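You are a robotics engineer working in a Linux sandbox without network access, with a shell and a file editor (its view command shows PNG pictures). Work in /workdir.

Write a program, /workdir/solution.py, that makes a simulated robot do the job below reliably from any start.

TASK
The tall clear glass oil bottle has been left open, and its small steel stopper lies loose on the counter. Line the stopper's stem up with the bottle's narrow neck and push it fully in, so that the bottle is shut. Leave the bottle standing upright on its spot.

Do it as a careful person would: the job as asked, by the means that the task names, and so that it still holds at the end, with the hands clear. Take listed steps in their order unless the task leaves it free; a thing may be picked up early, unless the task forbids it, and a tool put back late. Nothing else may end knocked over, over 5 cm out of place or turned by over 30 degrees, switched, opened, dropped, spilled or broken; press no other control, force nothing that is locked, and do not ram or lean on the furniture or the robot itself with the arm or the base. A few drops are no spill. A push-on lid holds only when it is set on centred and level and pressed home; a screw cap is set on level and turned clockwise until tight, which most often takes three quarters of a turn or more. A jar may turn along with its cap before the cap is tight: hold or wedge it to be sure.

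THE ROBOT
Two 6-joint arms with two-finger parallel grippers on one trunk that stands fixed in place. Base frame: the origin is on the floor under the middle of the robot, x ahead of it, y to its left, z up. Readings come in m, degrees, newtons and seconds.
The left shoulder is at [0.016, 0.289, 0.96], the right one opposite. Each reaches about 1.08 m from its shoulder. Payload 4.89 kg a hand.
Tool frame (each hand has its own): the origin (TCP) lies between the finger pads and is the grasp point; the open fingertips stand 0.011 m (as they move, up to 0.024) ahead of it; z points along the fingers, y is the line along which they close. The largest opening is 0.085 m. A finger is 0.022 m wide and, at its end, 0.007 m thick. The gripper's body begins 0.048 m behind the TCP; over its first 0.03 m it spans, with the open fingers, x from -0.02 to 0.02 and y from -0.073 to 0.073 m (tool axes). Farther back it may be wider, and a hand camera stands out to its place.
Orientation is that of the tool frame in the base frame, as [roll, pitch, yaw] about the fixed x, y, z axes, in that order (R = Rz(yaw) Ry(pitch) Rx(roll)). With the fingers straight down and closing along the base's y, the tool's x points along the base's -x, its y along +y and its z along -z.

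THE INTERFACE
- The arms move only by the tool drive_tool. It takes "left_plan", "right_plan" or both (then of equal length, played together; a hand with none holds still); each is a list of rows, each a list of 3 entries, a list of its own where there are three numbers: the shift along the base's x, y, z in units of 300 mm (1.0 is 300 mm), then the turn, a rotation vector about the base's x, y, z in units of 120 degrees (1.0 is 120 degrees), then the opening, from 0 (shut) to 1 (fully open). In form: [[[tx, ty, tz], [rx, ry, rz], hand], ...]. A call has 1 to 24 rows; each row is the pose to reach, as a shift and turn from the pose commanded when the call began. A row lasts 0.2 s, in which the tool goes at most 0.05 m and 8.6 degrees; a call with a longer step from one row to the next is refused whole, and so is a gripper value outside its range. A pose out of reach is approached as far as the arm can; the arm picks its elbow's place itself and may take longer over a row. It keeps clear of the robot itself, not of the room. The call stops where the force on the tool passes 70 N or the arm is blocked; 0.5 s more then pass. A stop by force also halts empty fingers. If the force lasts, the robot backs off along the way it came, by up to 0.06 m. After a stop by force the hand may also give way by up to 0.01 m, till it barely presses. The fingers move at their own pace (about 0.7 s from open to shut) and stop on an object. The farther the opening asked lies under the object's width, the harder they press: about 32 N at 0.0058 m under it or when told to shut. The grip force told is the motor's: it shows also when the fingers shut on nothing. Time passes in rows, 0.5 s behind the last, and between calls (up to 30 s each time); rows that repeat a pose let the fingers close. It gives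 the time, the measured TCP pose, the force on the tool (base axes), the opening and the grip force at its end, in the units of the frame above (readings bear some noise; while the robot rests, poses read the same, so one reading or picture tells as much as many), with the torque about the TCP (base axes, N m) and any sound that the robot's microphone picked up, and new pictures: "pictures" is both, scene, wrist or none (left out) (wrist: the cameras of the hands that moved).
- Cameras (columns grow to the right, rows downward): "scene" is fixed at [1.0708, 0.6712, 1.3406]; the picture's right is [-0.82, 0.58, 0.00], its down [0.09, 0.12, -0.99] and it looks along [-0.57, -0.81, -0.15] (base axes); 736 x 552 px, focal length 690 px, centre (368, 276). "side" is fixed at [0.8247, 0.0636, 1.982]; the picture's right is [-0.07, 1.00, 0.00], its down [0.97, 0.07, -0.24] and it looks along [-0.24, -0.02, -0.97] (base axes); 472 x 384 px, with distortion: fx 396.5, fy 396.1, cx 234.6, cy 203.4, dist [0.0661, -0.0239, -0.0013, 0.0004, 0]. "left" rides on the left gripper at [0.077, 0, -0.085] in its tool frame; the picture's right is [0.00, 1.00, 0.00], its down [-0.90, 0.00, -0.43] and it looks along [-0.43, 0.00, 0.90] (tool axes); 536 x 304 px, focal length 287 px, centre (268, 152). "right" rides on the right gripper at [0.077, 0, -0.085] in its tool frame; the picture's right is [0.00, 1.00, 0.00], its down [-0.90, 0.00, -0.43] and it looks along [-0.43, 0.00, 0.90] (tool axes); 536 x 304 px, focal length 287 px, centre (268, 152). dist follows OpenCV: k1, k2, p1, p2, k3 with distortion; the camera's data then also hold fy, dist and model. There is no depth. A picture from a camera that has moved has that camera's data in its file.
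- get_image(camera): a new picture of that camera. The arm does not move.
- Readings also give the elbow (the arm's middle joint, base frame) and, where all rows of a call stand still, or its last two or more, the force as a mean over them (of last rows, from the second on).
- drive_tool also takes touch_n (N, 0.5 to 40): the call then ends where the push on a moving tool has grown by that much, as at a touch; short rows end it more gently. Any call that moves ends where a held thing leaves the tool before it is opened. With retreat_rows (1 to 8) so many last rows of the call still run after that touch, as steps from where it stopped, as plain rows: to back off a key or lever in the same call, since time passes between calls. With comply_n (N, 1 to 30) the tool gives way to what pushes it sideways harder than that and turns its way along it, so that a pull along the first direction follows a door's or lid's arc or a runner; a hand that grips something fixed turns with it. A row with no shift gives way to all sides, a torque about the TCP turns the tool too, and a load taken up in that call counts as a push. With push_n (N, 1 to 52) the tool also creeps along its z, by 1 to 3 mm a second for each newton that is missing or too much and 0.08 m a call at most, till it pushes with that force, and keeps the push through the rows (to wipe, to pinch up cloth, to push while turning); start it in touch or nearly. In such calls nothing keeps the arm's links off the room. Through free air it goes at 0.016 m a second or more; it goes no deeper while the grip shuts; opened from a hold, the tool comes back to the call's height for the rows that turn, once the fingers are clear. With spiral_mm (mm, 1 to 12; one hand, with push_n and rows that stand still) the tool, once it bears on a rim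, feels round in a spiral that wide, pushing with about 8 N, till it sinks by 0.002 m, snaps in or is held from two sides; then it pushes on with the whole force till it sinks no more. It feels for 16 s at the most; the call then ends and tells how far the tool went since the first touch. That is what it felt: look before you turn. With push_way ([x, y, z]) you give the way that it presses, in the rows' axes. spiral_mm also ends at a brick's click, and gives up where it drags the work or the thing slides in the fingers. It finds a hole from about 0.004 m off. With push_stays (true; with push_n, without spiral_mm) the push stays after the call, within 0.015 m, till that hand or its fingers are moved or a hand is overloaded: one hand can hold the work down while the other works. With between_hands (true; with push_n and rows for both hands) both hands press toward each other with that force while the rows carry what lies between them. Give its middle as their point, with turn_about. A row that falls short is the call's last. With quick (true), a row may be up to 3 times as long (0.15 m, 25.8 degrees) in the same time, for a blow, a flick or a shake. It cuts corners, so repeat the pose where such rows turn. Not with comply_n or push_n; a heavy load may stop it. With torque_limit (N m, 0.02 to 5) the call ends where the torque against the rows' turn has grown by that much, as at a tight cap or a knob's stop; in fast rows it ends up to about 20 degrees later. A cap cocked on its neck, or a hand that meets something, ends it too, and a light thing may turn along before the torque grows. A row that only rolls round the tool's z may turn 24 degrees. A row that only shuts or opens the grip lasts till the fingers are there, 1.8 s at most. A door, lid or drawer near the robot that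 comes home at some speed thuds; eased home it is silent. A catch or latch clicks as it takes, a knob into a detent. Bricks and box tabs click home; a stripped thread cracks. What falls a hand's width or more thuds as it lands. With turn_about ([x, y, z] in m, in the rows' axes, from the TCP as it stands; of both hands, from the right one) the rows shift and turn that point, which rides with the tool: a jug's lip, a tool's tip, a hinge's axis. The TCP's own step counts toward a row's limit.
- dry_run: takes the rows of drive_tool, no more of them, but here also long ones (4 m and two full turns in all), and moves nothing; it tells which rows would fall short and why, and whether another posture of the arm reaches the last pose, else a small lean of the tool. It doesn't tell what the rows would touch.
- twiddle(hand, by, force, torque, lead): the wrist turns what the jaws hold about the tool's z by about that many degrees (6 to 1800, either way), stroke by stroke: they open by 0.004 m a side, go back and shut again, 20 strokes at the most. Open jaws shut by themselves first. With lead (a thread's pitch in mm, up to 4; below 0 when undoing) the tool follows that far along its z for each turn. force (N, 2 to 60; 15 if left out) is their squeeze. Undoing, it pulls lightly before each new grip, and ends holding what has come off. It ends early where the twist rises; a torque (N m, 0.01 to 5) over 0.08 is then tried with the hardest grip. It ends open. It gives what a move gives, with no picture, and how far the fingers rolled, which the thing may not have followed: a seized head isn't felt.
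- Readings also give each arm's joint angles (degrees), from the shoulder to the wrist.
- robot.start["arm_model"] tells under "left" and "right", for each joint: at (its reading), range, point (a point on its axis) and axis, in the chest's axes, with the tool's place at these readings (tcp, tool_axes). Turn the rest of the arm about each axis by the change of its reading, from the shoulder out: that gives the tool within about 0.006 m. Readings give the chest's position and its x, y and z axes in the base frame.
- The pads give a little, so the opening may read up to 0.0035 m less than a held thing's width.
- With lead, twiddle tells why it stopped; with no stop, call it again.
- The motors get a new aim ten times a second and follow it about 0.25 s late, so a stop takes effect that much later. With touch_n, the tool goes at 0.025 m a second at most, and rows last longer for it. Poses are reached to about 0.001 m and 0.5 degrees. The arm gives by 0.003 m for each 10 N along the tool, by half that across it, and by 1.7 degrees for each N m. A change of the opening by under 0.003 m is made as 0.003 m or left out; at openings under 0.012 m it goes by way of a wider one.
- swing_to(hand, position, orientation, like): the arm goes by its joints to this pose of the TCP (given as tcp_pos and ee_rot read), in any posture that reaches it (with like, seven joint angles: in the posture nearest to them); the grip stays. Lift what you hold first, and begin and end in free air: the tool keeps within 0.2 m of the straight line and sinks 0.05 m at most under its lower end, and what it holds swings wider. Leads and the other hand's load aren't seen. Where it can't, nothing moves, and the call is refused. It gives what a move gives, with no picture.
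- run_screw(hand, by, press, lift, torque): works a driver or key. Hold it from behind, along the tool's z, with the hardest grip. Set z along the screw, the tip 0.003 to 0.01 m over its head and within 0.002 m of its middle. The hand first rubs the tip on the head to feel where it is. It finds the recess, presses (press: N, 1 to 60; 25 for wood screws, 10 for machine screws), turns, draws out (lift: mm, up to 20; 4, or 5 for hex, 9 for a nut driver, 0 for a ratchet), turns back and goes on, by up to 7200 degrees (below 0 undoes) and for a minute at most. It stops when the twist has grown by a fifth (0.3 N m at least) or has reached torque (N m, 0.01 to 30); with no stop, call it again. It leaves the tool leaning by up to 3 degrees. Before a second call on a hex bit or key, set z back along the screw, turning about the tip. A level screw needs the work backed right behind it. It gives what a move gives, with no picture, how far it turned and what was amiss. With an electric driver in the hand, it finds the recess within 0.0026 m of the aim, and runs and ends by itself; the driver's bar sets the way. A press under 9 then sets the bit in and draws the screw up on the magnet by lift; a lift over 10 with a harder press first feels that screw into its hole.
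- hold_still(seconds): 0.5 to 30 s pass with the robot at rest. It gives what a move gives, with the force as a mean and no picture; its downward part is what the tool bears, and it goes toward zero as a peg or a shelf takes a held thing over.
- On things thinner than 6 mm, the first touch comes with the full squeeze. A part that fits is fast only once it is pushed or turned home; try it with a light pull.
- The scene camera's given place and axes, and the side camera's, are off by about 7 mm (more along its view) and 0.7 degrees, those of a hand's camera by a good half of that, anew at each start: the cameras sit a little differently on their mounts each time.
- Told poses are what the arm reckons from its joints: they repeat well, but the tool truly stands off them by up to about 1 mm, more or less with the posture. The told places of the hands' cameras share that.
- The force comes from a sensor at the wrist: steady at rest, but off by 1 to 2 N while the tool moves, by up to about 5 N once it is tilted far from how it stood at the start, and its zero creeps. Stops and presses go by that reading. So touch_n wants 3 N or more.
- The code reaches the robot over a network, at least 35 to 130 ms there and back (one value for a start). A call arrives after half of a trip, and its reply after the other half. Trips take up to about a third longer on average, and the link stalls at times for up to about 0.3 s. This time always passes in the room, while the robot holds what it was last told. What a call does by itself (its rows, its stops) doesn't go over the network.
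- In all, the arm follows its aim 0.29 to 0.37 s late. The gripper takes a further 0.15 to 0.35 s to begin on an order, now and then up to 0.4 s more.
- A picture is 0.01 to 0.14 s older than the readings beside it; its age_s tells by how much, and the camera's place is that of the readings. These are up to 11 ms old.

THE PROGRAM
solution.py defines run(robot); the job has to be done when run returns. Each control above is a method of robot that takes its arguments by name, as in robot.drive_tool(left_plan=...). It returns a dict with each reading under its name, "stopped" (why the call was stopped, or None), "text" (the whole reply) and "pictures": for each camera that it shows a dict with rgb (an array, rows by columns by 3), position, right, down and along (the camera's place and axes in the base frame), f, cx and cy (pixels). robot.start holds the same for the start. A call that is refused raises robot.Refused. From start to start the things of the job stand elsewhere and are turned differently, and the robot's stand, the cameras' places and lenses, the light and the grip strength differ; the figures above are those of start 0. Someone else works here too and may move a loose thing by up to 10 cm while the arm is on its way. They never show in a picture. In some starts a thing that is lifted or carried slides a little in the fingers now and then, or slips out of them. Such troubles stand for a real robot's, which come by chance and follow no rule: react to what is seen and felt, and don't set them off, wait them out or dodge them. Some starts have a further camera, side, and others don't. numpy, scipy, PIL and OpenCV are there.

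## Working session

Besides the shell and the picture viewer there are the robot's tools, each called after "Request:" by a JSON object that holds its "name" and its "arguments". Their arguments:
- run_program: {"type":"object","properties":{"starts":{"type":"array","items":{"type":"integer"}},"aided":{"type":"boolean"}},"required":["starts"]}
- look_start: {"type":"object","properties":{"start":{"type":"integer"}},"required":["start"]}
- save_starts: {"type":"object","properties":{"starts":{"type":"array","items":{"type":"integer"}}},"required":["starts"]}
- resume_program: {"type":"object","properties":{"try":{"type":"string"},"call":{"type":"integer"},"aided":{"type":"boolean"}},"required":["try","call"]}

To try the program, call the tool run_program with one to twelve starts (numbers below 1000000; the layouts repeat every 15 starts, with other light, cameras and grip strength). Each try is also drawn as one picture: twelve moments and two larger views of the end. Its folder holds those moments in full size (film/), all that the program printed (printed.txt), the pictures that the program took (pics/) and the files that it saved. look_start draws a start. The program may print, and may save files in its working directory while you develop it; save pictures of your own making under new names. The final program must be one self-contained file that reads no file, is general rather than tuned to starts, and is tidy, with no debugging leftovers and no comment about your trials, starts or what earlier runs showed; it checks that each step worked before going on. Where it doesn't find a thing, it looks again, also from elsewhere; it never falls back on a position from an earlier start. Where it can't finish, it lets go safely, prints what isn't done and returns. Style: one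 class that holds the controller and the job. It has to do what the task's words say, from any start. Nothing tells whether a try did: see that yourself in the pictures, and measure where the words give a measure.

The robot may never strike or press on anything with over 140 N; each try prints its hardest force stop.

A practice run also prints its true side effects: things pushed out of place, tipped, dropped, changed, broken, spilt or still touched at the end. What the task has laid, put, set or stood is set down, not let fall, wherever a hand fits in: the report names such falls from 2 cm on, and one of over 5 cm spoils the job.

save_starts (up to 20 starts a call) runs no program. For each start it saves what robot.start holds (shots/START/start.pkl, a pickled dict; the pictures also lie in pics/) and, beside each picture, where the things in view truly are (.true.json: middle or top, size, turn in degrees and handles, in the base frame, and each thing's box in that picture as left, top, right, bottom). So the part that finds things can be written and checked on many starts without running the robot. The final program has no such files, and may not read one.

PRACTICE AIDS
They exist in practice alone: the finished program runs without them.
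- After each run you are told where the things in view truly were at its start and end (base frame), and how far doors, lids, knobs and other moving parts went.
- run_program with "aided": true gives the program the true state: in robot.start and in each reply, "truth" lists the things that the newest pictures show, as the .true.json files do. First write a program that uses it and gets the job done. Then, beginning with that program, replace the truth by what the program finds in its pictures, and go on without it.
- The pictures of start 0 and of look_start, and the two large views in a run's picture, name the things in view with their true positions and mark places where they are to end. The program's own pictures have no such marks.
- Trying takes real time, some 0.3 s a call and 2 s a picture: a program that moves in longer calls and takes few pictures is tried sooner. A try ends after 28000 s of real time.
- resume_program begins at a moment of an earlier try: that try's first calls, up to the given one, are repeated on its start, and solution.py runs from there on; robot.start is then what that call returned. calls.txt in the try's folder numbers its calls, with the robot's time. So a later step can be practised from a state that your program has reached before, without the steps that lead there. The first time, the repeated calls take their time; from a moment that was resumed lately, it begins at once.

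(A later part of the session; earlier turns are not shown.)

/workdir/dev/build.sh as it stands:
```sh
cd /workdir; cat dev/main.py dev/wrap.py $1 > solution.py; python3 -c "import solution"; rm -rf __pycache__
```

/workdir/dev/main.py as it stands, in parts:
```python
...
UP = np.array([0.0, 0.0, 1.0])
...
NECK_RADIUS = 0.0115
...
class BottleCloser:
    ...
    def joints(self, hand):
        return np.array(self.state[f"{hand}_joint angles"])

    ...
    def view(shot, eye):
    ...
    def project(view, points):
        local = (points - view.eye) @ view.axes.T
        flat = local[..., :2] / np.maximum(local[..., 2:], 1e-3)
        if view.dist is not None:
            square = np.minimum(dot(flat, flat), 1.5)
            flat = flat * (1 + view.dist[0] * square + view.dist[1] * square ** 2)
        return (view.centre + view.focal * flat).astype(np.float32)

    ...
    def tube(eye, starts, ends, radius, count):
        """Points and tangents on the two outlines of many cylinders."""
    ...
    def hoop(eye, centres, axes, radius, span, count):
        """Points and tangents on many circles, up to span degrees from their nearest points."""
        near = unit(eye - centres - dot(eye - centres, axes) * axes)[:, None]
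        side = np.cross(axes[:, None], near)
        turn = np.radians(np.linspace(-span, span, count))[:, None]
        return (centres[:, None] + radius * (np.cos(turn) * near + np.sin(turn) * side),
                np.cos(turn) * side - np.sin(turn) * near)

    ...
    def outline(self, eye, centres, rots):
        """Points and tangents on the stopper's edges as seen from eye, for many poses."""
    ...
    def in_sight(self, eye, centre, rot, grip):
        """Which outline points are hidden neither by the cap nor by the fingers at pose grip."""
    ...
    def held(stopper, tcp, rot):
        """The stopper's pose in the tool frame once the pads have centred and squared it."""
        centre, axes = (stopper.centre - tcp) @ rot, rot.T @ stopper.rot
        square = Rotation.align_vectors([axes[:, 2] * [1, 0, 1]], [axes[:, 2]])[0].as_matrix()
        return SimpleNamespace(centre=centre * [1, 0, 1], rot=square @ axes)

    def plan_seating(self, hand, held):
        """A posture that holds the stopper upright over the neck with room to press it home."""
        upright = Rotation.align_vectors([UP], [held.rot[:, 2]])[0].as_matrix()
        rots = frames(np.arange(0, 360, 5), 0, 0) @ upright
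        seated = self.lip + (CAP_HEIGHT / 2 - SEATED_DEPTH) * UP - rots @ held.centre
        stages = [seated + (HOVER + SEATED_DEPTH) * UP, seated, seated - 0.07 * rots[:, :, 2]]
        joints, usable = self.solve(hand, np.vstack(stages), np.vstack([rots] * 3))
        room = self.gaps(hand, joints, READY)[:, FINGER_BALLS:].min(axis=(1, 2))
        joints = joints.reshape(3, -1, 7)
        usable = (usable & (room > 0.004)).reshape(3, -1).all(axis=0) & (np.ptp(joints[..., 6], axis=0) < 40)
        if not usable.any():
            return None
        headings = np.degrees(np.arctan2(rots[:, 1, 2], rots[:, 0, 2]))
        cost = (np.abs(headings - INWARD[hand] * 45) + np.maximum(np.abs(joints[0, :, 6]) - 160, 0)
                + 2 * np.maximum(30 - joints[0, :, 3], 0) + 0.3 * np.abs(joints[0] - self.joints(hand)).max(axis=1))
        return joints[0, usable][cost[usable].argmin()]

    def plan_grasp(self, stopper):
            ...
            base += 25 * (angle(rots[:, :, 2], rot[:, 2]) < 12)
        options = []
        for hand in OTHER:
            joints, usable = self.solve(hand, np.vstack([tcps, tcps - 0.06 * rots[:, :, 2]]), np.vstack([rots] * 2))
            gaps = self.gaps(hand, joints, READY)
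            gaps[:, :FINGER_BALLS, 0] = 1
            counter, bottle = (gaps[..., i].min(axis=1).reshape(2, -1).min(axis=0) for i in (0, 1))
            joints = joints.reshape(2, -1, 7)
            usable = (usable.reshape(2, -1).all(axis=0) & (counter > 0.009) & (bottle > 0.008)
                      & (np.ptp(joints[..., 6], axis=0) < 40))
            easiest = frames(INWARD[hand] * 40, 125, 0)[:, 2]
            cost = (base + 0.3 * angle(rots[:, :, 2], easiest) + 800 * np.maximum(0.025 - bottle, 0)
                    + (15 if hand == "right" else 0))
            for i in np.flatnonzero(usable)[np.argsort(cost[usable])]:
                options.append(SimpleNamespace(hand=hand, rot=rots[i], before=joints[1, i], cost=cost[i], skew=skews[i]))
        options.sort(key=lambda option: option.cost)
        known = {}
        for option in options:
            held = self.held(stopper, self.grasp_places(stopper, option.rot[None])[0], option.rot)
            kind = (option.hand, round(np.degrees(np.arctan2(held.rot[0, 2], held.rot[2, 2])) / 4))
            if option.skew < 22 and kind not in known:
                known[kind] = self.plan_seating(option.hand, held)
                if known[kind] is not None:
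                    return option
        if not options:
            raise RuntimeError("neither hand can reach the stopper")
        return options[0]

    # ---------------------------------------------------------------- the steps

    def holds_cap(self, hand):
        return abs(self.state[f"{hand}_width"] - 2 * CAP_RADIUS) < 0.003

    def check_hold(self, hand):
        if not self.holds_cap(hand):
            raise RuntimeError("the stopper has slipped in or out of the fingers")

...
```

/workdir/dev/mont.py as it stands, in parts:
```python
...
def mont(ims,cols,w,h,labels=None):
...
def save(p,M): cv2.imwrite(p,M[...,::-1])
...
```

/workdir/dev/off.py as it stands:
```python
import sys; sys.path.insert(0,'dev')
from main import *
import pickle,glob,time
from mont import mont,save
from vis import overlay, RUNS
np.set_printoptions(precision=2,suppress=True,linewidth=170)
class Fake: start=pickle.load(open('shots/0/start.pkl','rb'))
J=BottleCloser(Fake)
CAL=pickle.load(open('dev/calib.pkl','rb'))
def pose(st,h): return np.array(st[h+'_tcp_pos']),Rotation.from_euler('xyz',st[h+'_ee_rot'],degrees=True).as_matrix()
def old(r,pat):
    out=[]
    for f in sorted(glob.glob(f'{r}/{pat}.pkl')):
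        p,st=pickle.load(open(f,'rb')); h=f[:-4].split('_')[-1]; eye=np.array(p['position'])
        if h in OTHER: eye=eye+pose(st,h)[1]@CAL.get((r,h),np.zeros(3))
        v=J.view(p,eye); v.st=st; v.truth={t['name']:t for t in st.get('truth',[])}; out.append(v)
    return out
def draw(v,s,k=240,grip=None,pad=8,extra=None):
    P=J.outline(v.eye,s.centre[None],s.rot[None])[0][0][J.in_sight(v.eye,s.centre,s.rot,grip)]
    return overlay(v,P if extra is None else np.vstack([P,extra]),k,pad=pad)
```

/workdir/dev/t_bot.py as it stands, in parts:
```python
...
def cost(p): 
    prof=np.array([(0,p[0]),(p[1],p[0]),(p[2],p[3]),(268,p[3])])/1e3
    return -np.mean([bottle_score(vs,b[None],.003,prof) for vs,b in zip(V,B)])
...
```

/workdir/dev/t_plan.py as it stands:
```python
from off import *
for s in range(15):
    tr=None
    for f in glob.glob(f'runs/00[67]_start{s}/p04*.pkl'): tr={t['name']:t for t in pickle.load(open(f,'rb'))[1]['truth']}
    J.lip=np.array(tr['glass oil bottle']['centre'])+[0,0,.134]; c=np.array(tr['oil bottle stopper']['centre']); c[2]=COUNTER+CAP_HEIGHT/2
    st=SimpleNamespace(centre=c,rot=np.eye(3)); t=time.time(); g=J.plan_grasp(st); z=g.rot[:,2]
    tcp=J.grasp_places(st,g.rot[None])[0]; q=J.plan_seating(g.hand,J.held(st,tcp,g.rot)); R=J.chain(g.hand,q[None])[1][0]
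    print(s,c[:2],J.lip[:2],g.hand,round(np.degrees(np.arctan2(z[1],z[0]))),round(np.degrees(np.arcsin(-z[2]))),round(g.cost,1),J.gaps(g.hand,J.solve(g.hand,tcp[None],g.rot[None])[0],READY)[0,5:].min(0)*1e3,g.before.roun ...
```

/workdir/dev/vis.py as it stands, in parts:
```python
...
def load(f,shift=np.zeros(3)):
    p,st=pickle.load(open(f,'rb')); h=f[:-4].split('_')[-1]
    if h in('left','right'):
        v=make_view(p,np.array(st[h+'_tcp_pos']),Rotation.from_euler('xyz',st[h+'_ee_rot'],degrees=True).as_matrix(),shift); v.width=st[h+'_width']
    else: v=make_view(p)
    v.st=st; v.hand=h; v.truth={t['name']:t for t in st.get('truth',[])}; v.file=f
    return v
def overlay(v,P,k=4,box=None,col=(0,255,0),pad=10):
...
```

```bash
cd /workdir; python3 - <<'E'
s=open('dev/main.py').read()
a=s.index("        options.sort(key=lambda option: option.cost)"); b=s.index("    # ---------------------------------------------------------------- the steps")
s=s[:a]+'''        best, seatings = None, {}
        for option in sorted(options, key=lambda option: option.cost):
            if best and option.cost > best.cost:
                break
            axis_in_hand = axis @ option.rot
            kind = (option.hand, round(np.degrees(np.arctan2(axis_in_hand[0], axis_in_hand[2])) / 3))
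            if option.skew < 22 and kind not in seatings:
                seatings[kind] = self.plan_seating(option.hand, self.held(stopper, option.tcp, option.rot))
            if option.skew < 22 and seatings[kind] is not None:
                option.cost += 0.06 * np.abs(seatings[kind] - option.before).max()
            else:
                option.cost += 60
            best = option if best is None or option.cost < best.cost else best
        if best is None:
            raise RuntimeError("neither hand can reach the stopper")
        return best

'''+s[b:]
s=s.replace("options.append(SimpleNamespace(hand=hand, rot=rots[i], before=joints[1, i], cost=cost[i], skew=skews[i]))","options.append(SimpleNamespace(hand=hand, tcp=tcps[i], rot=rots[i], before=joints[1, i],\n                                               cost=cost[i], skew=skews[i]))")
s=s.replace("for i in np.flatnonzero(usable)[np.argsort(cost[usable])]:","for i in np.flatnonzero(usable):")
s=s.replace(" + 0.3 * np.abs(joints[0] - self.joints(hand)).max(axis=1))",")")
open('dev/main.py','w').write(s)
E
python3 dev/t_plan.py | cut -c1-190; sh dev/build.sh
```

```text
0 [ 0.85 -0.07] [0.89 0.12] left -40 35 2.4 [ 24.42  75.56 298.06] [ 17.  44.   0.  83. 180.  72. 167.] seat -45 [  1.  32.   0.  61. 139.  56. 151.] 0.6
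1 [ 0.9  -0.07] [0.95 0.02] left -35 35 9.5 [ 23.58  18.13 302.24] [ 18.  49.   0.  74. 176.  76. 170.] seat -45 [  9.  50.   0.  32. 131.  61. 157.] 0.7
2 [ 0.85 -0.07] [0.88 0.16] left -40 35 2.4 [ 24.42 106.24 298.06] [ 17.  44.   0.  83. 180.  72. 167.] seat -45 [ -2.  29.   0.  65. 139.  54. 149.] 0.5
3 [ 0.9  -0.07] [0.92 0.14] left -40 35 2.3 [ 24.67  79.08 309.54] [ 16.  49.   0.  74. 175.  71. 166.] seat -45 [  1.  36.   0.  55. 136.  55. 151.] 0.6
4 [ 0.9  -0.07] [0.92 0.19] left -40 35 2.4 [ 24.67 110.68 309.54] [ 16.  49.   0.  74. 175.  71. 166.] seat -45 [ -4.  35.   0.  55. 134.  52. 147.] 0.6
5 [ 0.85 -0.07] [0.87 0.13] left -40 35 2.4 [ 24.42  77.55 298.06] [ 17.  44.   0.  83. 180.  72. 167.] seat -45 [  1.  30.   0.  65. 140.  55. 151.] 0.6
6 [ 0.9  -0.12] [0.93 0.08] left -40 35 2.2 [ 24.01  75.63 295.37] [ 20.  52.   0.  67. 173.  74. 168.] seat -45 [  5.  41.   0.  47. 136.  58. 154.] 0.6
7 [ 0.85 -0.07] [0.89 0.18] left -40 35 2.6 [ 24.42 126.76 298.06] [ 17.  44.   0.  83. 180.  72. 167.] seat -45 [ -3.  31.   0.  63. 137.  52. 147.] 0.5
8 [ 0.85 -0.07] [0.87 0.06] left -20 50 8.6 [ 19.44  29.15 259.4 ] [ 24.  43.   0.  71. 154.  93.   3.] seat -45 [  9.  37.   0.  44. 115.  68. -29.] 0.7
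9 [ 0.9  -0.07] [0.95 0.05] left -40 35 2.6 [ 24.67  27.96 309.54] [ 16.  49.   0.  74. 175.  71. 166.] seat -45 [  7.  47.   0.  36. 131.  60. 156.] 0.5
10 [ 0.9  -0.12] [0.93 0.  ] left -40 35 11.6 [ 24.01  13.43 295.37] [ 20.  52.   0.  67. 173.  74. 168.] seat -45 [ 11.  47.   0.  36. 133.  62. 159.] 0.7
11 [ 0.9  -0.07] [0.98 0.01] left -40 35 3.5 [ 24.67  36.06 309.54] [ 16.  49.   0.  74. 175.  71. 166.] seat -40 [ 11.  58.   0.  16. 125.  66. 162.] 0.6
12 [ 0.85 -0.07] [0.91 0.19] left -40 35 2.6 [ 24.42 139.3  298.06] [ 17.  44.   0.  83. 180.  72. 167.] seat -45 [ -4.  33.   0.  60. 136.  52. 147.] 0.6
13 [ 0.9  -0.07] [0.94 0.02] left -35 35 16.2 [ 23.58   9.52 302.24] [ 18.  49.   0.  74. 176.  76. 170.] seat -45 [  9.  47.   0.  37. 133.  61. 157.] 0.8
14 [ 0.85 -0.07] [0.89 0.07] left -40 35 2.4 [ 24.42  30.39 298.06] [ 17.  44.   0.  83. 180.  72. 167.] seat -45 [  6.  35.   0.  56. 140.  59. 155.] 0.6
```

```bash
cd /workdir; sed -i 's/(bottle > 0.008)/(bottle > 0.012)/; s/800 \* np.maximum(0.025 - bottle, 0)/1500 * np.maximum(0.027 - bottle, 0)/' dev/main.py; python3 dev/t_plan.py | cut -c1-190 | sed -n '2p;9p;11p;14p'; sh dev/build.sh
```

```text
1 [ 0.9  -0.07] [0.95 0.02] left -35 35 17.3 [ 23.58  18.13 302.24] [ 18.  49.   0.  74. 176.  76. 170.] seat -45 [  9.  50.   0.  32. 131.  61. 157.] 0.8
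8 [ 0.85 -0.07] [0.87 0.06] left -20 50 8.6 [ 19.44  29.15 259.4 ] [ 24.  43.   0.  71. 154.  93.   3.] seat -45 [  9.  37.   0.  44. 115.  68. -29.] 0.7
10 [ 0.9  -0.12] [0.93 0.  ] right 40 35 18.2 [ 27.35  95.85 449.95] [  0.  40.   0.  89. 177.  58. 155.] seat 45 [ 11.  48.   0.  35. 133.  63. 159.] 0.8
13 [ 0.9  -0.07] [0.94 0.02] right 40 35 18.4 [ 27.36  75.97 429.98] [  5.  42.   0.  86. 177.  62. 158.] seat 45 [ 12.  51.   0.  30. 131.  64. 160.] 0.8
```

Request:
{"name": "run_program", "arguments": {"starts": [1,2,8,13], "aided": true}}

```text
start 1: the program ran to its end; ended at 100 s after 54 calls; force stops 0; side effects: oil bottle/cap is still touched; picture: runs/013_start1/film.png
truly, at the start (base frame, m): glass oil bottle middle [0.95, 0.02, 1.048], turned -42.0 degrees
truly, at the end (base frame, m): glass oil bottle middle [0.95, 0.02, 1.048], turned -42.0 degrees; oil bottle stopper middle [0.949, 0.019, 1.238], turned -101.0 degrees; cooling rack middle [1.155, 0.11, 0.923], turned -90.0 degrees; kitchen scale middle [1.135, -0.23, 0.923], turned -90.0 degrees; kitchen scale tare button middle [1.049, -0.285, 0.933], slid to -0.0 (shut 0.0, open 0.002)
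truly, parts that move: cutlery drawer slides from 0 (shut) to 420 (open) mm: 0 at the start, 0 to 0 on the way, 0 at the end; kitchen scale tare button slides from 0 (shut) to 2 (open) mm: -0 at the start, -0 to -0 on the way, -0 at the end
EXC RuntimeError("the stopper doesn't find the neck")

start 2: the program ran to its end; ended at 71 s after 33 calls; force stops 0; side effects: none; picture: runs/013_start2/film.png
truly, at the start (base frame, m): glass oil bottle middle [0.877, 0.16, 1.048], turned 86.0 degrees
truly, at the end (base frame, m): glass oil bottle middle [0.877, 0.16, 1.048], turned 87.0 degrees; oil bottle stopper middle [0.877, 0.16, 1.197], turned -93.0 degrees
truly, parts that move: kitchen scale tare button slides from 0 (shut) to 2 (open) mm: -0 at the start, -0 to -0 on the way, -0 at the end; cutlery drawer slides from 0 (shut) to 420 (open) mm: 0 at the start, 0 to 0 on the way, 0 at the end; linen drawer slides from 0 (shut) to 420 (open) mm: 0 at the start, 0 to 0 on the way, 0 at the end
0.01590854035689273

start 8: the program ran to its end; ended at 61 s after 32 calls; force stops 0; side effects: none; picture: runs/013_start8/film.png
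truly, at the start (base frame, m): glass oil bottle middle [0.868, 0.06, 1.048], turned 160.0 degrees
truly, at the end (base frame, m): glass oil bottle middle [0.868, 0.06, 1.048], turned 160.0 degrees; oil bottle stopper middle [0.868, 0.06, 1.197], turned -116.0 degrees
truly, parts that move: kitchen scale tare button slides from 0 (shut) to 2 (open) mm: -0 at the start, -0 to -0 on the way, -0 at the end; cutlery drawer slides from 0 (shut) to 420 (open) mm: 0 at the start, 0 to 0 on the way, 0 at the end
0.015497590320119456

start 13: the program ran to its end; ended at 95 s after 44 calls; force stops 0; side effects: none; picture: runs/013_start13/film.png
truly, at the start (base frame, m): glass oil bottle middle [0.938, 0.022, 1.048], turned 90.0 degrees
truly, at the end (base frame, m): glass oil bottle middle [0.938, 0.022, 1.048], turned 90.0 degrees; oil bottle stopper middle [0.938, 0.022, 1.197], turned -124.0 degrees
truly, parts that move: cutlery drawer slides from 0 (shut) to 420 (open) mm: 0 at the start, 0 to 0 on the way, 0 at the end; kitchen scale tare button slides from 0 (shut) to 2 (open) mm: -0 at the start, -0 to -0 on the way, -0 at the end; linen drawer slides from 0 (shut) to 420 (open) mm: 0 at the start, 0 to 0 on the way, 0 at the end
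0.015704910195404896
```

```bash
cd /workdir; cut -c1-330 runs/013_start1/log.txt | head -52; cat > dev/lv.py <<'E'
import sys,glob; sys.path.insert(0,'dev')
from mont import *
fs=sorted(sum([glob.glob(a) for a in sys.argv[3:]],[]))
D=[pickle.load(open(f,'rb')) for f in fs]
k=float(sys.argv[2])
save('dev/z.png',mont([d['shot']['rgb'] for d in D],int(sys.argv[1]),int(536*k),int(304*k),[f.split('start')[-1][:-4]+d['camera'][0] for f,d in zip(fs,D)]))
E
python3 dev/lv.py 4 0.85 'runs/013_start1/v00[0-7].pkl' 'runs/013_start8/v*.pkl'
```

```text
 drive left 9  2.6 [0.6542, 0.2091, 1.3016] [-179.9, 24.7, 142.0] F [0.3, 1.1, -0.2] w 0.0851  
pic 0 left [0.5705 0.2733 1.3468] [ 0.6037 -0.474  -0.641 ] [([0.95, 0.02, 1.048], -42.0, 0)]
calibrate (left ((v0 ([0.6542 0.2091 1.3016] z[ 0.328 -0.259 -0.909])))) -> 1.377 [0.1s]
 drive right 9  5.4 [0.6536, -0.2091, 1.3022] [180.0, 24.5, -141.8] F [-0.4, -0.2, 0.9] w 0.0851  
pic 1 right [ 0.5704 -0.2731  1.3474] [ 0.6019  0.473  -0.6435] [([0.95, 0.02, 1.048], -42.0, 0)]
calibrate (right ((v1 ([ 0.6536 -0.2091  1.3022] z[ 0.326  0.256 -0.91 ])))) -> 1.433 [0.1s]
find_bottle ((v0 v1)) -> ([0.9498 0.0191 1.182 ] 0.8606) [0.4s]
odd_spots ((v0 v1) (None None)) -> ([ 0.9   -0.076  0.929] [ 1.296 -0.408  0.929] [1.224 0.44  0.929] [ 1.04  -0.304  0.929]) [0.0s]
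 drive right 1  6.9 [0.6538, -0.2092, 1.3018] [-179.9, 24.6, -141.9] F [-0.5, 0.0, 0.8] w 0.0851  
 drive left 14  10.5 [0.8746, -0.0445, 1.0046] [-152.8, 4.6, -155.4] F [0.7, 0.8, 0.9] w 0.0851  
pic 2 left [ 0.782  -0.0427  1.0771] [ 0.6184 -0.1697 -0.7673] [([0.95, 0.02, 1.048], -42.0, 0), ([0.9, -0.07, 0.946], -90.0, 0)]
 drive left 24  16.8 [0.871, -0.0662, 1.0106] [159.3, -2.6, 70.1] F [-0.2, 0.4, -0.4] w 0.0851  
pic 3 left [0.8655 0.0113 1.0971] [ 0.1656 -0.4771 -0.8631] [([0.95, 0.02, 1.048], -42.0, 0), ([0.9, -0.07, 0.946], -90.0, 0)]
search_stopper ((v2 v3) [ 0.9   -0.076  0.929]) -> {centre=[ 0.8984 -0.0704  0.9246] rot=z[ 0.022 -0.004  1.   ] score=0.7624} [5.1s]
plan_grasp ({centre=[ 0.8984 -0.0704  0.9246] rot=z[ 0.022 -0.004  1.   ] score=0.7624}) -> {hand=left tcp=[ 0.8937 -0.0671  0.9376] rot=z[ 0.671 -0.47  -0.574] before=[ 18.  48.   0.  74. 177.  76. 170.] cost=15.83 skew=0.4969} [0.7s]
 drive right 1  23.6 [0.6543, -0.2098, 1.3017] [-179.9, 24.6, -141.9] F [-0.2, 0.1, 0.5] w 0.0851  
 drive left 22  29.4 [0.8617, -0.0589, 0.9992] [-154.7, 22.8, -156.1] F [-0.2, 1.2, -0.1] w 0.0551  
 drive left 22  34.4 [0.8537, -0.0387, 0.9718] [-179.6, -55.1, -35.2] F [-0.2, 1.4, 0.1] w 0.0551  
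pic 4 left [ 0.8285 -0.024   1.085 ] [ 0.4059 -0.2796 -0.8701] [([0.95, 0.02, 1.048], -42.0, 0), ([0.9, -0.07, 0.946], -90.0, 0)]
fit_stopper ((v4) [ 0.8984 -0.0704  0.9246] z[ 0.022 -0.004  1.   ] 0.002 2 10) -> {centre=[ 0.8979 -0.0715  0.9243] rot=z[-0.018  0.025  1.   ] score=0.8425} [0.2s]
fit_stopper ((v2 v3 v4 v4) [ 0.8984 -0.0704  0.9246] z[ 0.022 -0.004  1.   ] 0.0015 2 10) -> {centre=[ 0.8984 -0.0718  0.923 ] rot=z[-0.002  0.024  1.   ] score=0.7508} [0.6s]
 drive left 13 {'touch_n': 6} 38.5 [0.8933, -0.0692, 0.9381] [-180.0, -54.7, -34.9] F [0.2, 1.4, 0.3] w 0.0551  
 drive left 1  40.5 [0.8933, -0.0691, 0.938] [180.0, -54.6, -34.9] F [0.0, 1.5, 0.2] w 0.029  
 drive left 3  41.8 [0.8934, -0.0692, 0.968] [180.0, -54.6, -34.9] F [0.0, 1.4, -0.2] w 0.029  
pick ({centre=[ 0.8984 -0.0704  0.9246] rot=z[ 0.022 -0.004  1.   ] score=0.7624}) -> (left {centre=[-0.0089 -0.      0.0134] rot=z[ 0.806  0.    -0.591]}) [2.2s]
pic 5 right [ 0.5699 -0.2753  1.3471] [ 0.6028  0.4715 -0.6436] [([0.95, 0.02, 1.048], -42.0, 0), ([0.898, -0.073, 0.976], -91.0, 0)]
check_bottle (right) -> None [0.0s]
 drive left 13  45.8 [0.9455, 0.0234, 1.2324] [179.9, -54.1, -45.3] F [0.2, 1.6, 0.4] w 0.029  
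 drive right 12  49.0 [0.9191, -0.0496, 1.2117] [178.4, 76.3, -116.2] F [-1.1, -0.2, 0.8] w 0.0851  
pic 6 right [ 0.8769 -0.1408  1.1565] [0.4096 0.8894 0.2032] [([0.95, 0.02, 1.048], -42.0, 0), ([0.95, 0.019, 1.24], -101.0, 0)]
 drive right 11  52.7 [0.8387, 0.0086, 1.2054] [-179.7, 76.6, -174.8] F [0.2, 1.0, 3.3] w 0.0851  
pic 7 right [ 0.7378 -0.0003  1.15  ] [0.9745 0.084  0.2079] [([0.95, 0.02, 1.048], -42.0, 0), ([0.95, 0.019, 1.24], -101.0, 0)]
fit_neck ((v6 v7) [0.9498 0.0191 1.182 ]) -> ([0.9506 0.0209 1.1831] 1.911) [0.2s]
fit_stopper ((v6 v7) [0.9496 0.0197 1.2174] z[-0.006  0.006  1.   ] 0.003 5 30 ([0.9456 0.0237 1.2324] z[ 0.57  -0.577 -0.585])) -> {centre=[0.9502 0.02   1.2196] rot=z[-0.023 -0.035  0.999] score=1.806} [0.3s]
measure (left {centre=[-0.0089 -0.      0.0134] rot=z[ 0.806  0.    -0.591]}) -> {centre=[-0.0069 -0.0007  0.0123] rot=z[ 0.815  0.041 -0.578]} [1.4s]
 drive left 3  54.5 [0.9455, 0.0237, 1.2127] [180.0, -54.2, -45.3] F [0.1, 1.3, 0.9] w 0.029  
 drive left 1  55.4 [0.9455, 0.0247, 1.2098] [180.0, -54.2, -45.3] F [0.4, 1.2, 0.9] w 0.029  
 drive left 1  56.2 [0.9467, 0.0235, 1.2086] [180.0, -54.2, -45.3] F [0.3, 1.1, 1.0] w 0.029  
line_up (left {centre=[-0.0089 -0.      0.0134] rot=z[ 0.806  0.    -0.591]}) -> {centre=[-0.0069 -0.0007  0.0123] rot=z[ 0.815  0.041 -0.578]} [1.4s]
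 drive left 6 {'touch_n': 4} 57.7 [0.9459, 0.0238, 1.2056] [179.9, -54.1, -45.3] F [0.0, 1.6, 1.1] w 0.029 stopped in row 5 (left hand): the force on the tool changed by as much as was asked; the commanded pose now lies on the row's line, as far along as the tool got 
 drive left 2  58.8 [0.9462, 0.0237, 1.2301] [179.9, -54.1, -45.3] F [0.4, 1.5, 0.1] w 0.029  
 drive right 12  62.7 [0.8985, -0.0366, 1.2046] [-99.1, 45.4, -49.4] F [-1.2, 0.8, 1.4] w 0.0851  
pic 8 right [ 0.8767 -0.1395  1.16  ] [0.4131 0.8875 0.2044] [([0.95, 0.02, 1.048], -42.0, 0), ([0.95, 0.019, 1.238], -101.0, 0)]
 drive right 12  66.6 [0.8399, 0.0102, 1.2061] [179.2, 76.9, -175.8] F [0.1, 0.4, 3.5] w 0.0851  
pic 9 right [0.7391 0.0016 1.15  ] [0.9737 0.0838 0.2121] [([0.95, 0.02, 1.048], -42.0, 0), ([0.95, 0.019, 1.238], -101.0, 0)]
fit_neck ((v8 v9) [0.9506 0.0209 1.1831]) -> ([0.9498 0.0203 1.1835] 2.037) [0.2s]
fit_stopper ((v8 v9) [0.9507 0.0203 1.2178] z[-0.023 -0.035  0.999] 0.003 5 30 ([0.9461 0.024  1.2306] z[ 0.57  -0.577 -0.585])) -> {centre=[0.9502 0.0197 1.2182] rot=z[-0.028 -0.014  0.999] score=1.763} [0.3s]
measure (left {centre=[-0.0069 -0.0007  0.0123] rot=z[ 0.815  0.041 -0.578]}) -> {centre=[-0.0066  0.0001  0.0121] rot=z[ 0.805  0.03  -0.592]} [2.3s]
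 drive left 2  68.3 [0.9458, 0.024, 1.2124] [180.0, -54.2, -45.3] F [-0.1, 1.2, 1.0] w 0.029  
 drive left 1  69.1 [0.9457, 0.0253, 1.2102] [180.0, -54.2, -45.3] F [0.3, 1.3, 1.1] w 0.029  
 drive left 1  70.0 [0.9449, 0.0239, 1.2092] [180.0, -54.2, -45.3] F [0.3, 1.6, 1.3] w 0.029  
line_up (left {centre=[-0.0069 -0.0007  0.0123] rot=z[ 0.815  0.041 -0.578]}) -> {centre=[-0.0066  0.0001  0.0121] rot=z[ 0.805  0.03  -0.592]} [2.3s]
```

View /workdir/dev/z.png

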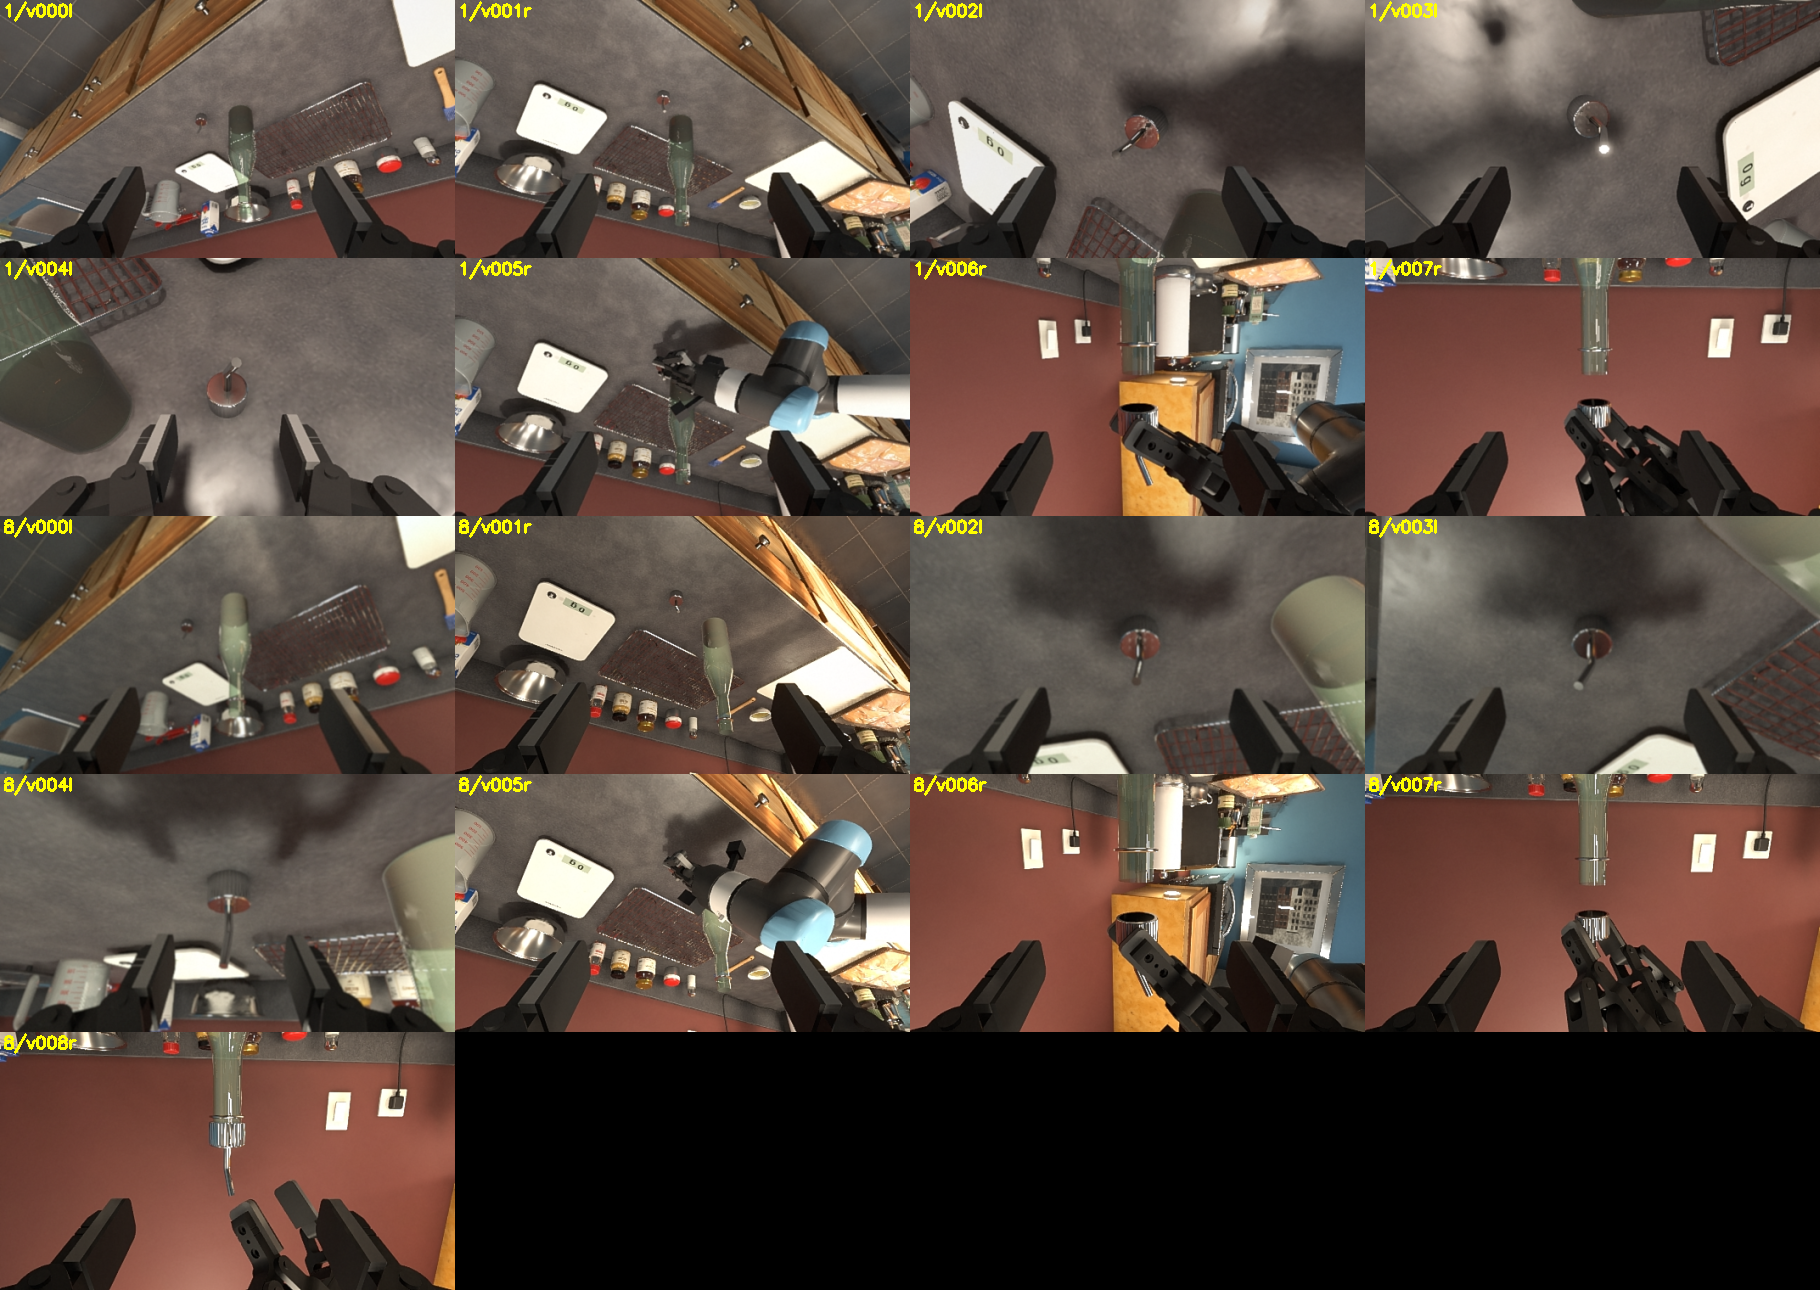

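```bash
cd /workdir; for s in 1 2 8 13; do echo == $s; grep -E "touch_n': (4|20)|^pic|drive (left|right) [1-3] |fit_neck|^fit_stopper" runs/013_start$s/log.txt | awk '/fit_neck/{f=1} f' | sed -E 's/stopped in row ([0-9]+).*got/STOP\1/; s/^(fit_[a-z]*).*->/\1/; s/^pic.*\] \[\(/pic /; s/ w 0.0[0-9]*//' | cut -c1-130 | grep -v "^pic.*pic" ; done | head -120
```

```text
== 1
fit_neck ([0.9506 0.0209 1.1831] 1.911) [0.2s]
fit_stopper {centre=[0.9502 0.02   1.2196] rot=z[-0.023 -0.035  0.999] score=1.806} [0.3s]
 drive left 3  54.5 [0.9455, 0.0237, 1.2127] [180.0, -54.2, -45.3] F [0.1, 1.3, 0.9]  
 drive left 1  55.4 [0.9455, 0.0247, 1.2098] [180.0, -54.2, -45.3] F [0.4, 1.2, 0.9]  
 drive left 1  56.2 [0.9467, 0.0235, 1.2086] [180.0, -54.2, -45.3] F [0.3, 1.1, 1.0]  
 drive left 6 {'touch_n': 4} 57.7 [0.9459, 0.0238, 1.2056] [179.9, -54.1, -45.3] F [0.0, 1.6, 1.1] STOP5 
 drive left 2  58.8 [0.9462, 0.0237, 1.2301] [179.9, -54.1, -45.3] F [0.4, 1.5, 0.1]  
pic [0.95, 0.02, 1.048], -42.0, 0), ([0.95, 0.019, 1.238], -101.0, 0)]
pic [0.95, 0.02, 1.048], -42.0, 0), ([0.95, 0.019, 1.238], -101.0, 0)]
fit_neck ([0.9498 0.0203 1.1835] 2.037) [0.2s]
fit_stopper {centre=[0.9502 0.0197 1.2182] rot=z[-0.028 -0.014  0.999] score=1.763} [0.3s]
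 drive left 2  68.3 [0.9458, 0.024, 1.2124] [180.0, -54.2, -45.3] F [-0.1, 1.2, 1.0]  
 drive left 1  69.1 [0.9457, 0.0253, 1.2102] [180.0, -54.2, -45.3] F [0.3, 1.3, 1.1]  
 drive left 1  70.0 [0.9449, 0.0239, 1.2092] [180.0, -54.2, -45.3] F [0.3, 1.6, 1.3]  
 drive left 6 {'touch_n': 4} 71.6 [0.9445, 0.0238, 1.2057] [-179.8, -54.4, -45.5] F [0.4, 1.1, 1.7] STOP5 
 drive left 2  72.7 [0.9444, 0.024, 1.2313] [-179.8, -54.4, -45.5] F [0.5, 1.8, 0.5]  
pic [0.95, 0.02, 1.048], -42.0, 0), ([0.949, 0.02, 1.239], -101.0, 1)]
pic [0.95, 0.02, 1.048], -42.0, 0), ([0.949, 0.02, 1.238], -101.0, 1)]
fit_neck ([0.9493 0.0193 1.1835] 2.054) [0.2s]
fit_stopper {centre=[0.9485 0.0204 1.2186] rot=z[-0.02  -0.034  0.999] score=1.781} [0.3s]
 drive left 2  82.1 [0.9457, 0.0226, 1.2123] [-180.0, -53.7, -45.4] F [0.6, 1.4, 1.0]  
 drive left 1  83.0 [0.9455, 0.0224, 1.21] [-180.0, -53.7, -45.4] F [0.3, 1.6, 0.9]  
 drive left 1  83.8 [0.944, 0.0234, 1.2091] [-180.0, -53.7, -45.4] F [0.4, 1.6, 1.0]  
 drive left 6 {'touch_n': 4} 85.3 [0.9441, 0.0234, 1.206] [-179.7, -54.0, -45.6] F [0.9, 1.3, 1.9] STOP5 
 drive left 2  86.4 [0.9441, 0.0232, 1.2309] [-179.7, -54.0, -45.6] F [0.4, 1.7, 0.3]  
pic [0.95, 0.02, 1.048], -42.0, 0), ([0.948, 0.018, 1.238], -101.0, 1)]
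pic [0.95, 0.02, 1.048], -42.0, 0), ([0.948, 0.019, 1.238], -101.0, 1)]
fit_neck ([0.9487 0.0189 1.1831] 1.944) [0.3s]
fit_stopper {centre=[0.9474 0.0186 1.2183] rot=z[-0.025 -0.029  0.999] score=1.775} [0.3s]
 drive left 2  95.9 [0.9453, 0.0235, 1.2124] [-179.7, -54.0, -45.6] F [0.3, 1.6, 0.9]  
 drive left 1  96.7 [0.9456, 0.0234, 1.2098] [-179.7, -54.0, -45.6] F [0.5, 1.4, 0.9]  
 drive left 1  97.6 [0.9446, 0.0235, 1.208] [-179.7, -54.0, -45.6] F [0.1, 1.6, 0.9]  
 drive left 6 {'touch_n': 4} 99.1 [0.9446, 0.0233, 1.2057] [-179.6, -54.0, -45.7] F [1.0, 1.2, 2.2] STOP5 
 drive left 2  100.1 [0.9444, 0.0232, 1.2306] [-179.7, -54.0, -45.6] F [0.2, 1.5, 0.1]  
== 2
fit_neck ([0.8773 0.162  1.1824] 2.078) [0.2s]
fit_stopper {centre=[0.8778 0.1594 1.2185] rot=z[-0.02  -0.013  1.   ] score=1.742} [0.3s]
 drive left 3  47.2 [0.8723, 0.1659, 1.2115] [179.9, -55.1, -45.0] F [-0.7, 0.4, -1.6]  
 drive left 1  48.2 [0.8715, 0.1666, 1.2104] [179.9, -55.1, -45.0] F [-0.4, 0.4, -1.5]  
 drive left 1  49.1 [0.8724, 0.1658, 1.2085] [179.9, -55.1, -45.0] F [-0.4, 0.1, -1.4]  
 drive left 6 {'touch_n': 4} 51.1 [0.8723, 0.1657, 1.1977] [179.9, -55.1, -45.0] F [-0.6, 0.0, -1.3]  
 drive left 11 {'touch_n': 20} 54.3 [0.8719, 0.166, 1.1887] [180.0, -55.2, -45.2] F [-0.5, -0.1, 0.4] STOP11 snap
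 drive left 1  55.3 [0.872, 0.1655, 1.1887] [179.9, -55.2, -45.1] F [-0.8, -0.3, 1.1]  
 drive left 1  56.7 [0.8722, 0.1656, 1.188] [179.9, -55.2, -44.6] F [-0.4, 0.2, -1.5]  
pic [0.877, 0.16, 1.048], 87.0, 0), ([0.877, 0.16, 1.197], -93.0, 0)]
fit_stopper {centre=[0.8819 0.1623 1.1767] rot=z[-0.069 -0.007  0.998] score=1.061} [0.2s]
== 8
fit_neck ([0.8662 0.0593 1.1834] 2.14) [0.2s]
fit_stopper {centre=[0.8666 0.0599 1.2197] rot=z[-0.035  0.001  0.999] score=1.815} [0.3s]
 drive left 2  43.5 [0.8632, 0.0619, 1.2136] [-179.5, 41.1, 135.6] F [-1.0, -0.8, 1.5]  
 drive left 1  44.5 [0.8633, 0.0619, 1.2123] [-179.5, 41.0, 135.7] F [-1.3, -1.1, 1.5]  
 drive left 1  45.4 [0.8643, 0.0628, 1.2099] [-179.4, 41.0, 135.7] F [-0.6, -0.2, 1.1]  
 drive left 6 {'touch_n': 4} 47.3 [0.8641, 0.0627, 1.1998] [-179.5, 41.0, 135.7] F [-1.0, -0.7, 1.1]  
 drive left 11 {'touch_n': 20} 50.2 [0.8616, 0.0635, 1.1914] [179.3, 41.3, 134.9] F [0.5, -0.2, 20.8]  snap
 drive left 1  51.1 [0.8626, 0.0636, 1.1916] [179.5, 41.2, 135.0] F [0.5, -0.3, 17.3]  
 drive left 1  53.0 [0.8631, 0.0634, 1.1916] [179.4, 41.1, 134.9] F [-1.1, -1.3, 0.7]  
pic [0.868, 0.06, 1.048], 160.0, 0), ([0.868, 0.06, 1.197], -116.0, 0)]
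fit_stopper {centre=[0.8731 0.0611 1.1782] rot=z[-0.067 -0.012  0.998] score=0.9693} [0.2s]
== 13
fit_neck ([0.9366 0.021  1.1846] 2.217) [0.2s]
fit_stopper {centre=[0.9367 0.025  1.2213] rot=z[-0.027 -0.017  0.999] score=1.574} [0.3s]
 drive left 3  59.4 [0.9349, 0.0234, 1.2125] [-180.0, -55.4, -45.5] F [-2.2, -1.6, 1.3]  
 drive left 1  60.3 [0.9355, 0.0249, 1.2096] [-180.0, -55.4, -45.4] F [-2.3, -1.5, 1.3]  
 drive left 1  61.2 [0.9346, 0.0241, 1.2096] [-180.0, -55.4, -45.5] F [-2.1, -1.5, 1.6]  
 drive left 6 {'touch_n': 4} 63.0 [0.9345, 0.0242, 1.2044] [-179.8, -55.4, -45.6] F [-1.8, -1.5, 0.9] STOP6 
 drive left 2  64.1 [0.9345, 0.024, 1.2296] [-179.8, -55.4, -45.6] F [-2.0, -1.9, 1.1]  
pic [0.938, 0.022, 1.048], 90.0, 0), ([0.937, 0.022, 1.238], -126.0, 0)]
pic [0.938, 0.022, 1.048], 90.0, 0), ([0.937, 0.022, 1.238], -126.0, 0)]
fit_neck ([0.9349 0.0206 1.184 ] 2.281) [0.2s]
fit_stopper {centre=[0.9342 0.0206 1.2181] rot=z[-0.032 -0.022  0.999] score=1.594} [0.3s]
 drive left 2  73.7 [0.935, 0.0234, 1.2122] [-179.8, -55.5, -45.6] F [-2.0, -1.4, 1.5]  
 drive left 1  74.6 [0.9344, 0.0244, 1.2101] [-179.8, -55.5, -45.6] F [-2.3, -1.6, 1.5]  
 drive left 1  75.5 [0.9358, 0.0238, 1.2079] [-179.8, -55.4, -45.6] F [-2.4, -1.6, 1.3]  
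 drive left 6 {'touch_n': 4} 77.4 [0.9354, 0.0238, 1.1969] [-179.8, -55.5, -45.6] F [-2.6, -1.5, 1.3]  
 drive left 10 {'touch_n': 20} 80.1 [0.9335, 0.0245, 1.1891] [-179.2, -56.0, -45.8] F [-0.8, -1.5, 20.3]  snap
 drive left 1  81.0 [0.9345, 0.0242, 1.1892] [-179.2, -55.7, -45.8] F [-1.1, -1.3, 15.3]  
 drive left 1  82.9 [0.9345, 0.0244, 1.1893] [-179.0, -55.7, -45.9] F [-2.5, -1.8, 1.3]  
pic [0.938, 0.022, 1.048], 90.0, 0), ([0.938, 0.022, 1.197], -124.0, 0)]
fit_stopper {centre=[0.9414 0.0215 1.1785] rot=z[-0.108  0.016  0.994] score=1.019} [0.2s]
```

```bash
cd /workdir; cat >> dev/off.py <<'E'
def lv(r,i):
    d=pickle.load(open(f'{r}/v{i:03d}.pkl','rb')); v=J.view(d['shot'],d['eye']); v.truth=d['truth']; v.poses=d['poses']; v.camera=d['camera']; v.id=i; return v
def events(r): return pickle.load(open(f'{r}/events.pkl','rb'))
def NS(d): return SimpleNamespace(**d)
def vws(r,L):
    out=[]
    for _,i,eye in L: v=lv(r,i); v.eye=eye; out.append(v)
    return out
def neckpts(v,lip): return np.vstack([J.hoop(v.eye,lip[None],UP[None],NECK_RADIUS,90,8)[0][0],J.tube(v.eye,lip[None]-.02*UP,lip[None],NECK_RADIUS,5)[0][0]])
def crop(v,c,r,k,P=None):
    u=J.project(v,c).astype(int); return overlay(v,P if P is not None else c[None],k,[u[0]-r,u[1]-r,u[0]+r,u[1]+r])
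E
cat > dev/z.py <<'E'
from off import *
ims=[]
for r in ['runs/013_start1','runs/013_start13','runs/013_start2']:
    E=events(r); n=0
    for i,(name,a,res) in enumerate(E):
        if name=='fit_neck' and n<2:
            n+=1; vs=vws(r,a[0]); lip=res[0]; s=NS(E[i+1][2]); grip=E[i+1][1][6]
            for v in vs:
                P=J.outline(v.eye,s.centre[None],s.rot[None])[0][0][J.in_sight(v.eye,s.centre,s.rot,grip)]
                ims.append(crop(v,lip+.014*UP,48,5,np.vstack([P,neckpts(v,lip)])))
save('dev/z.png',mont(ims[:12],4,480,480))
E
python3 dev/z.py
```

```text
(no output)
```

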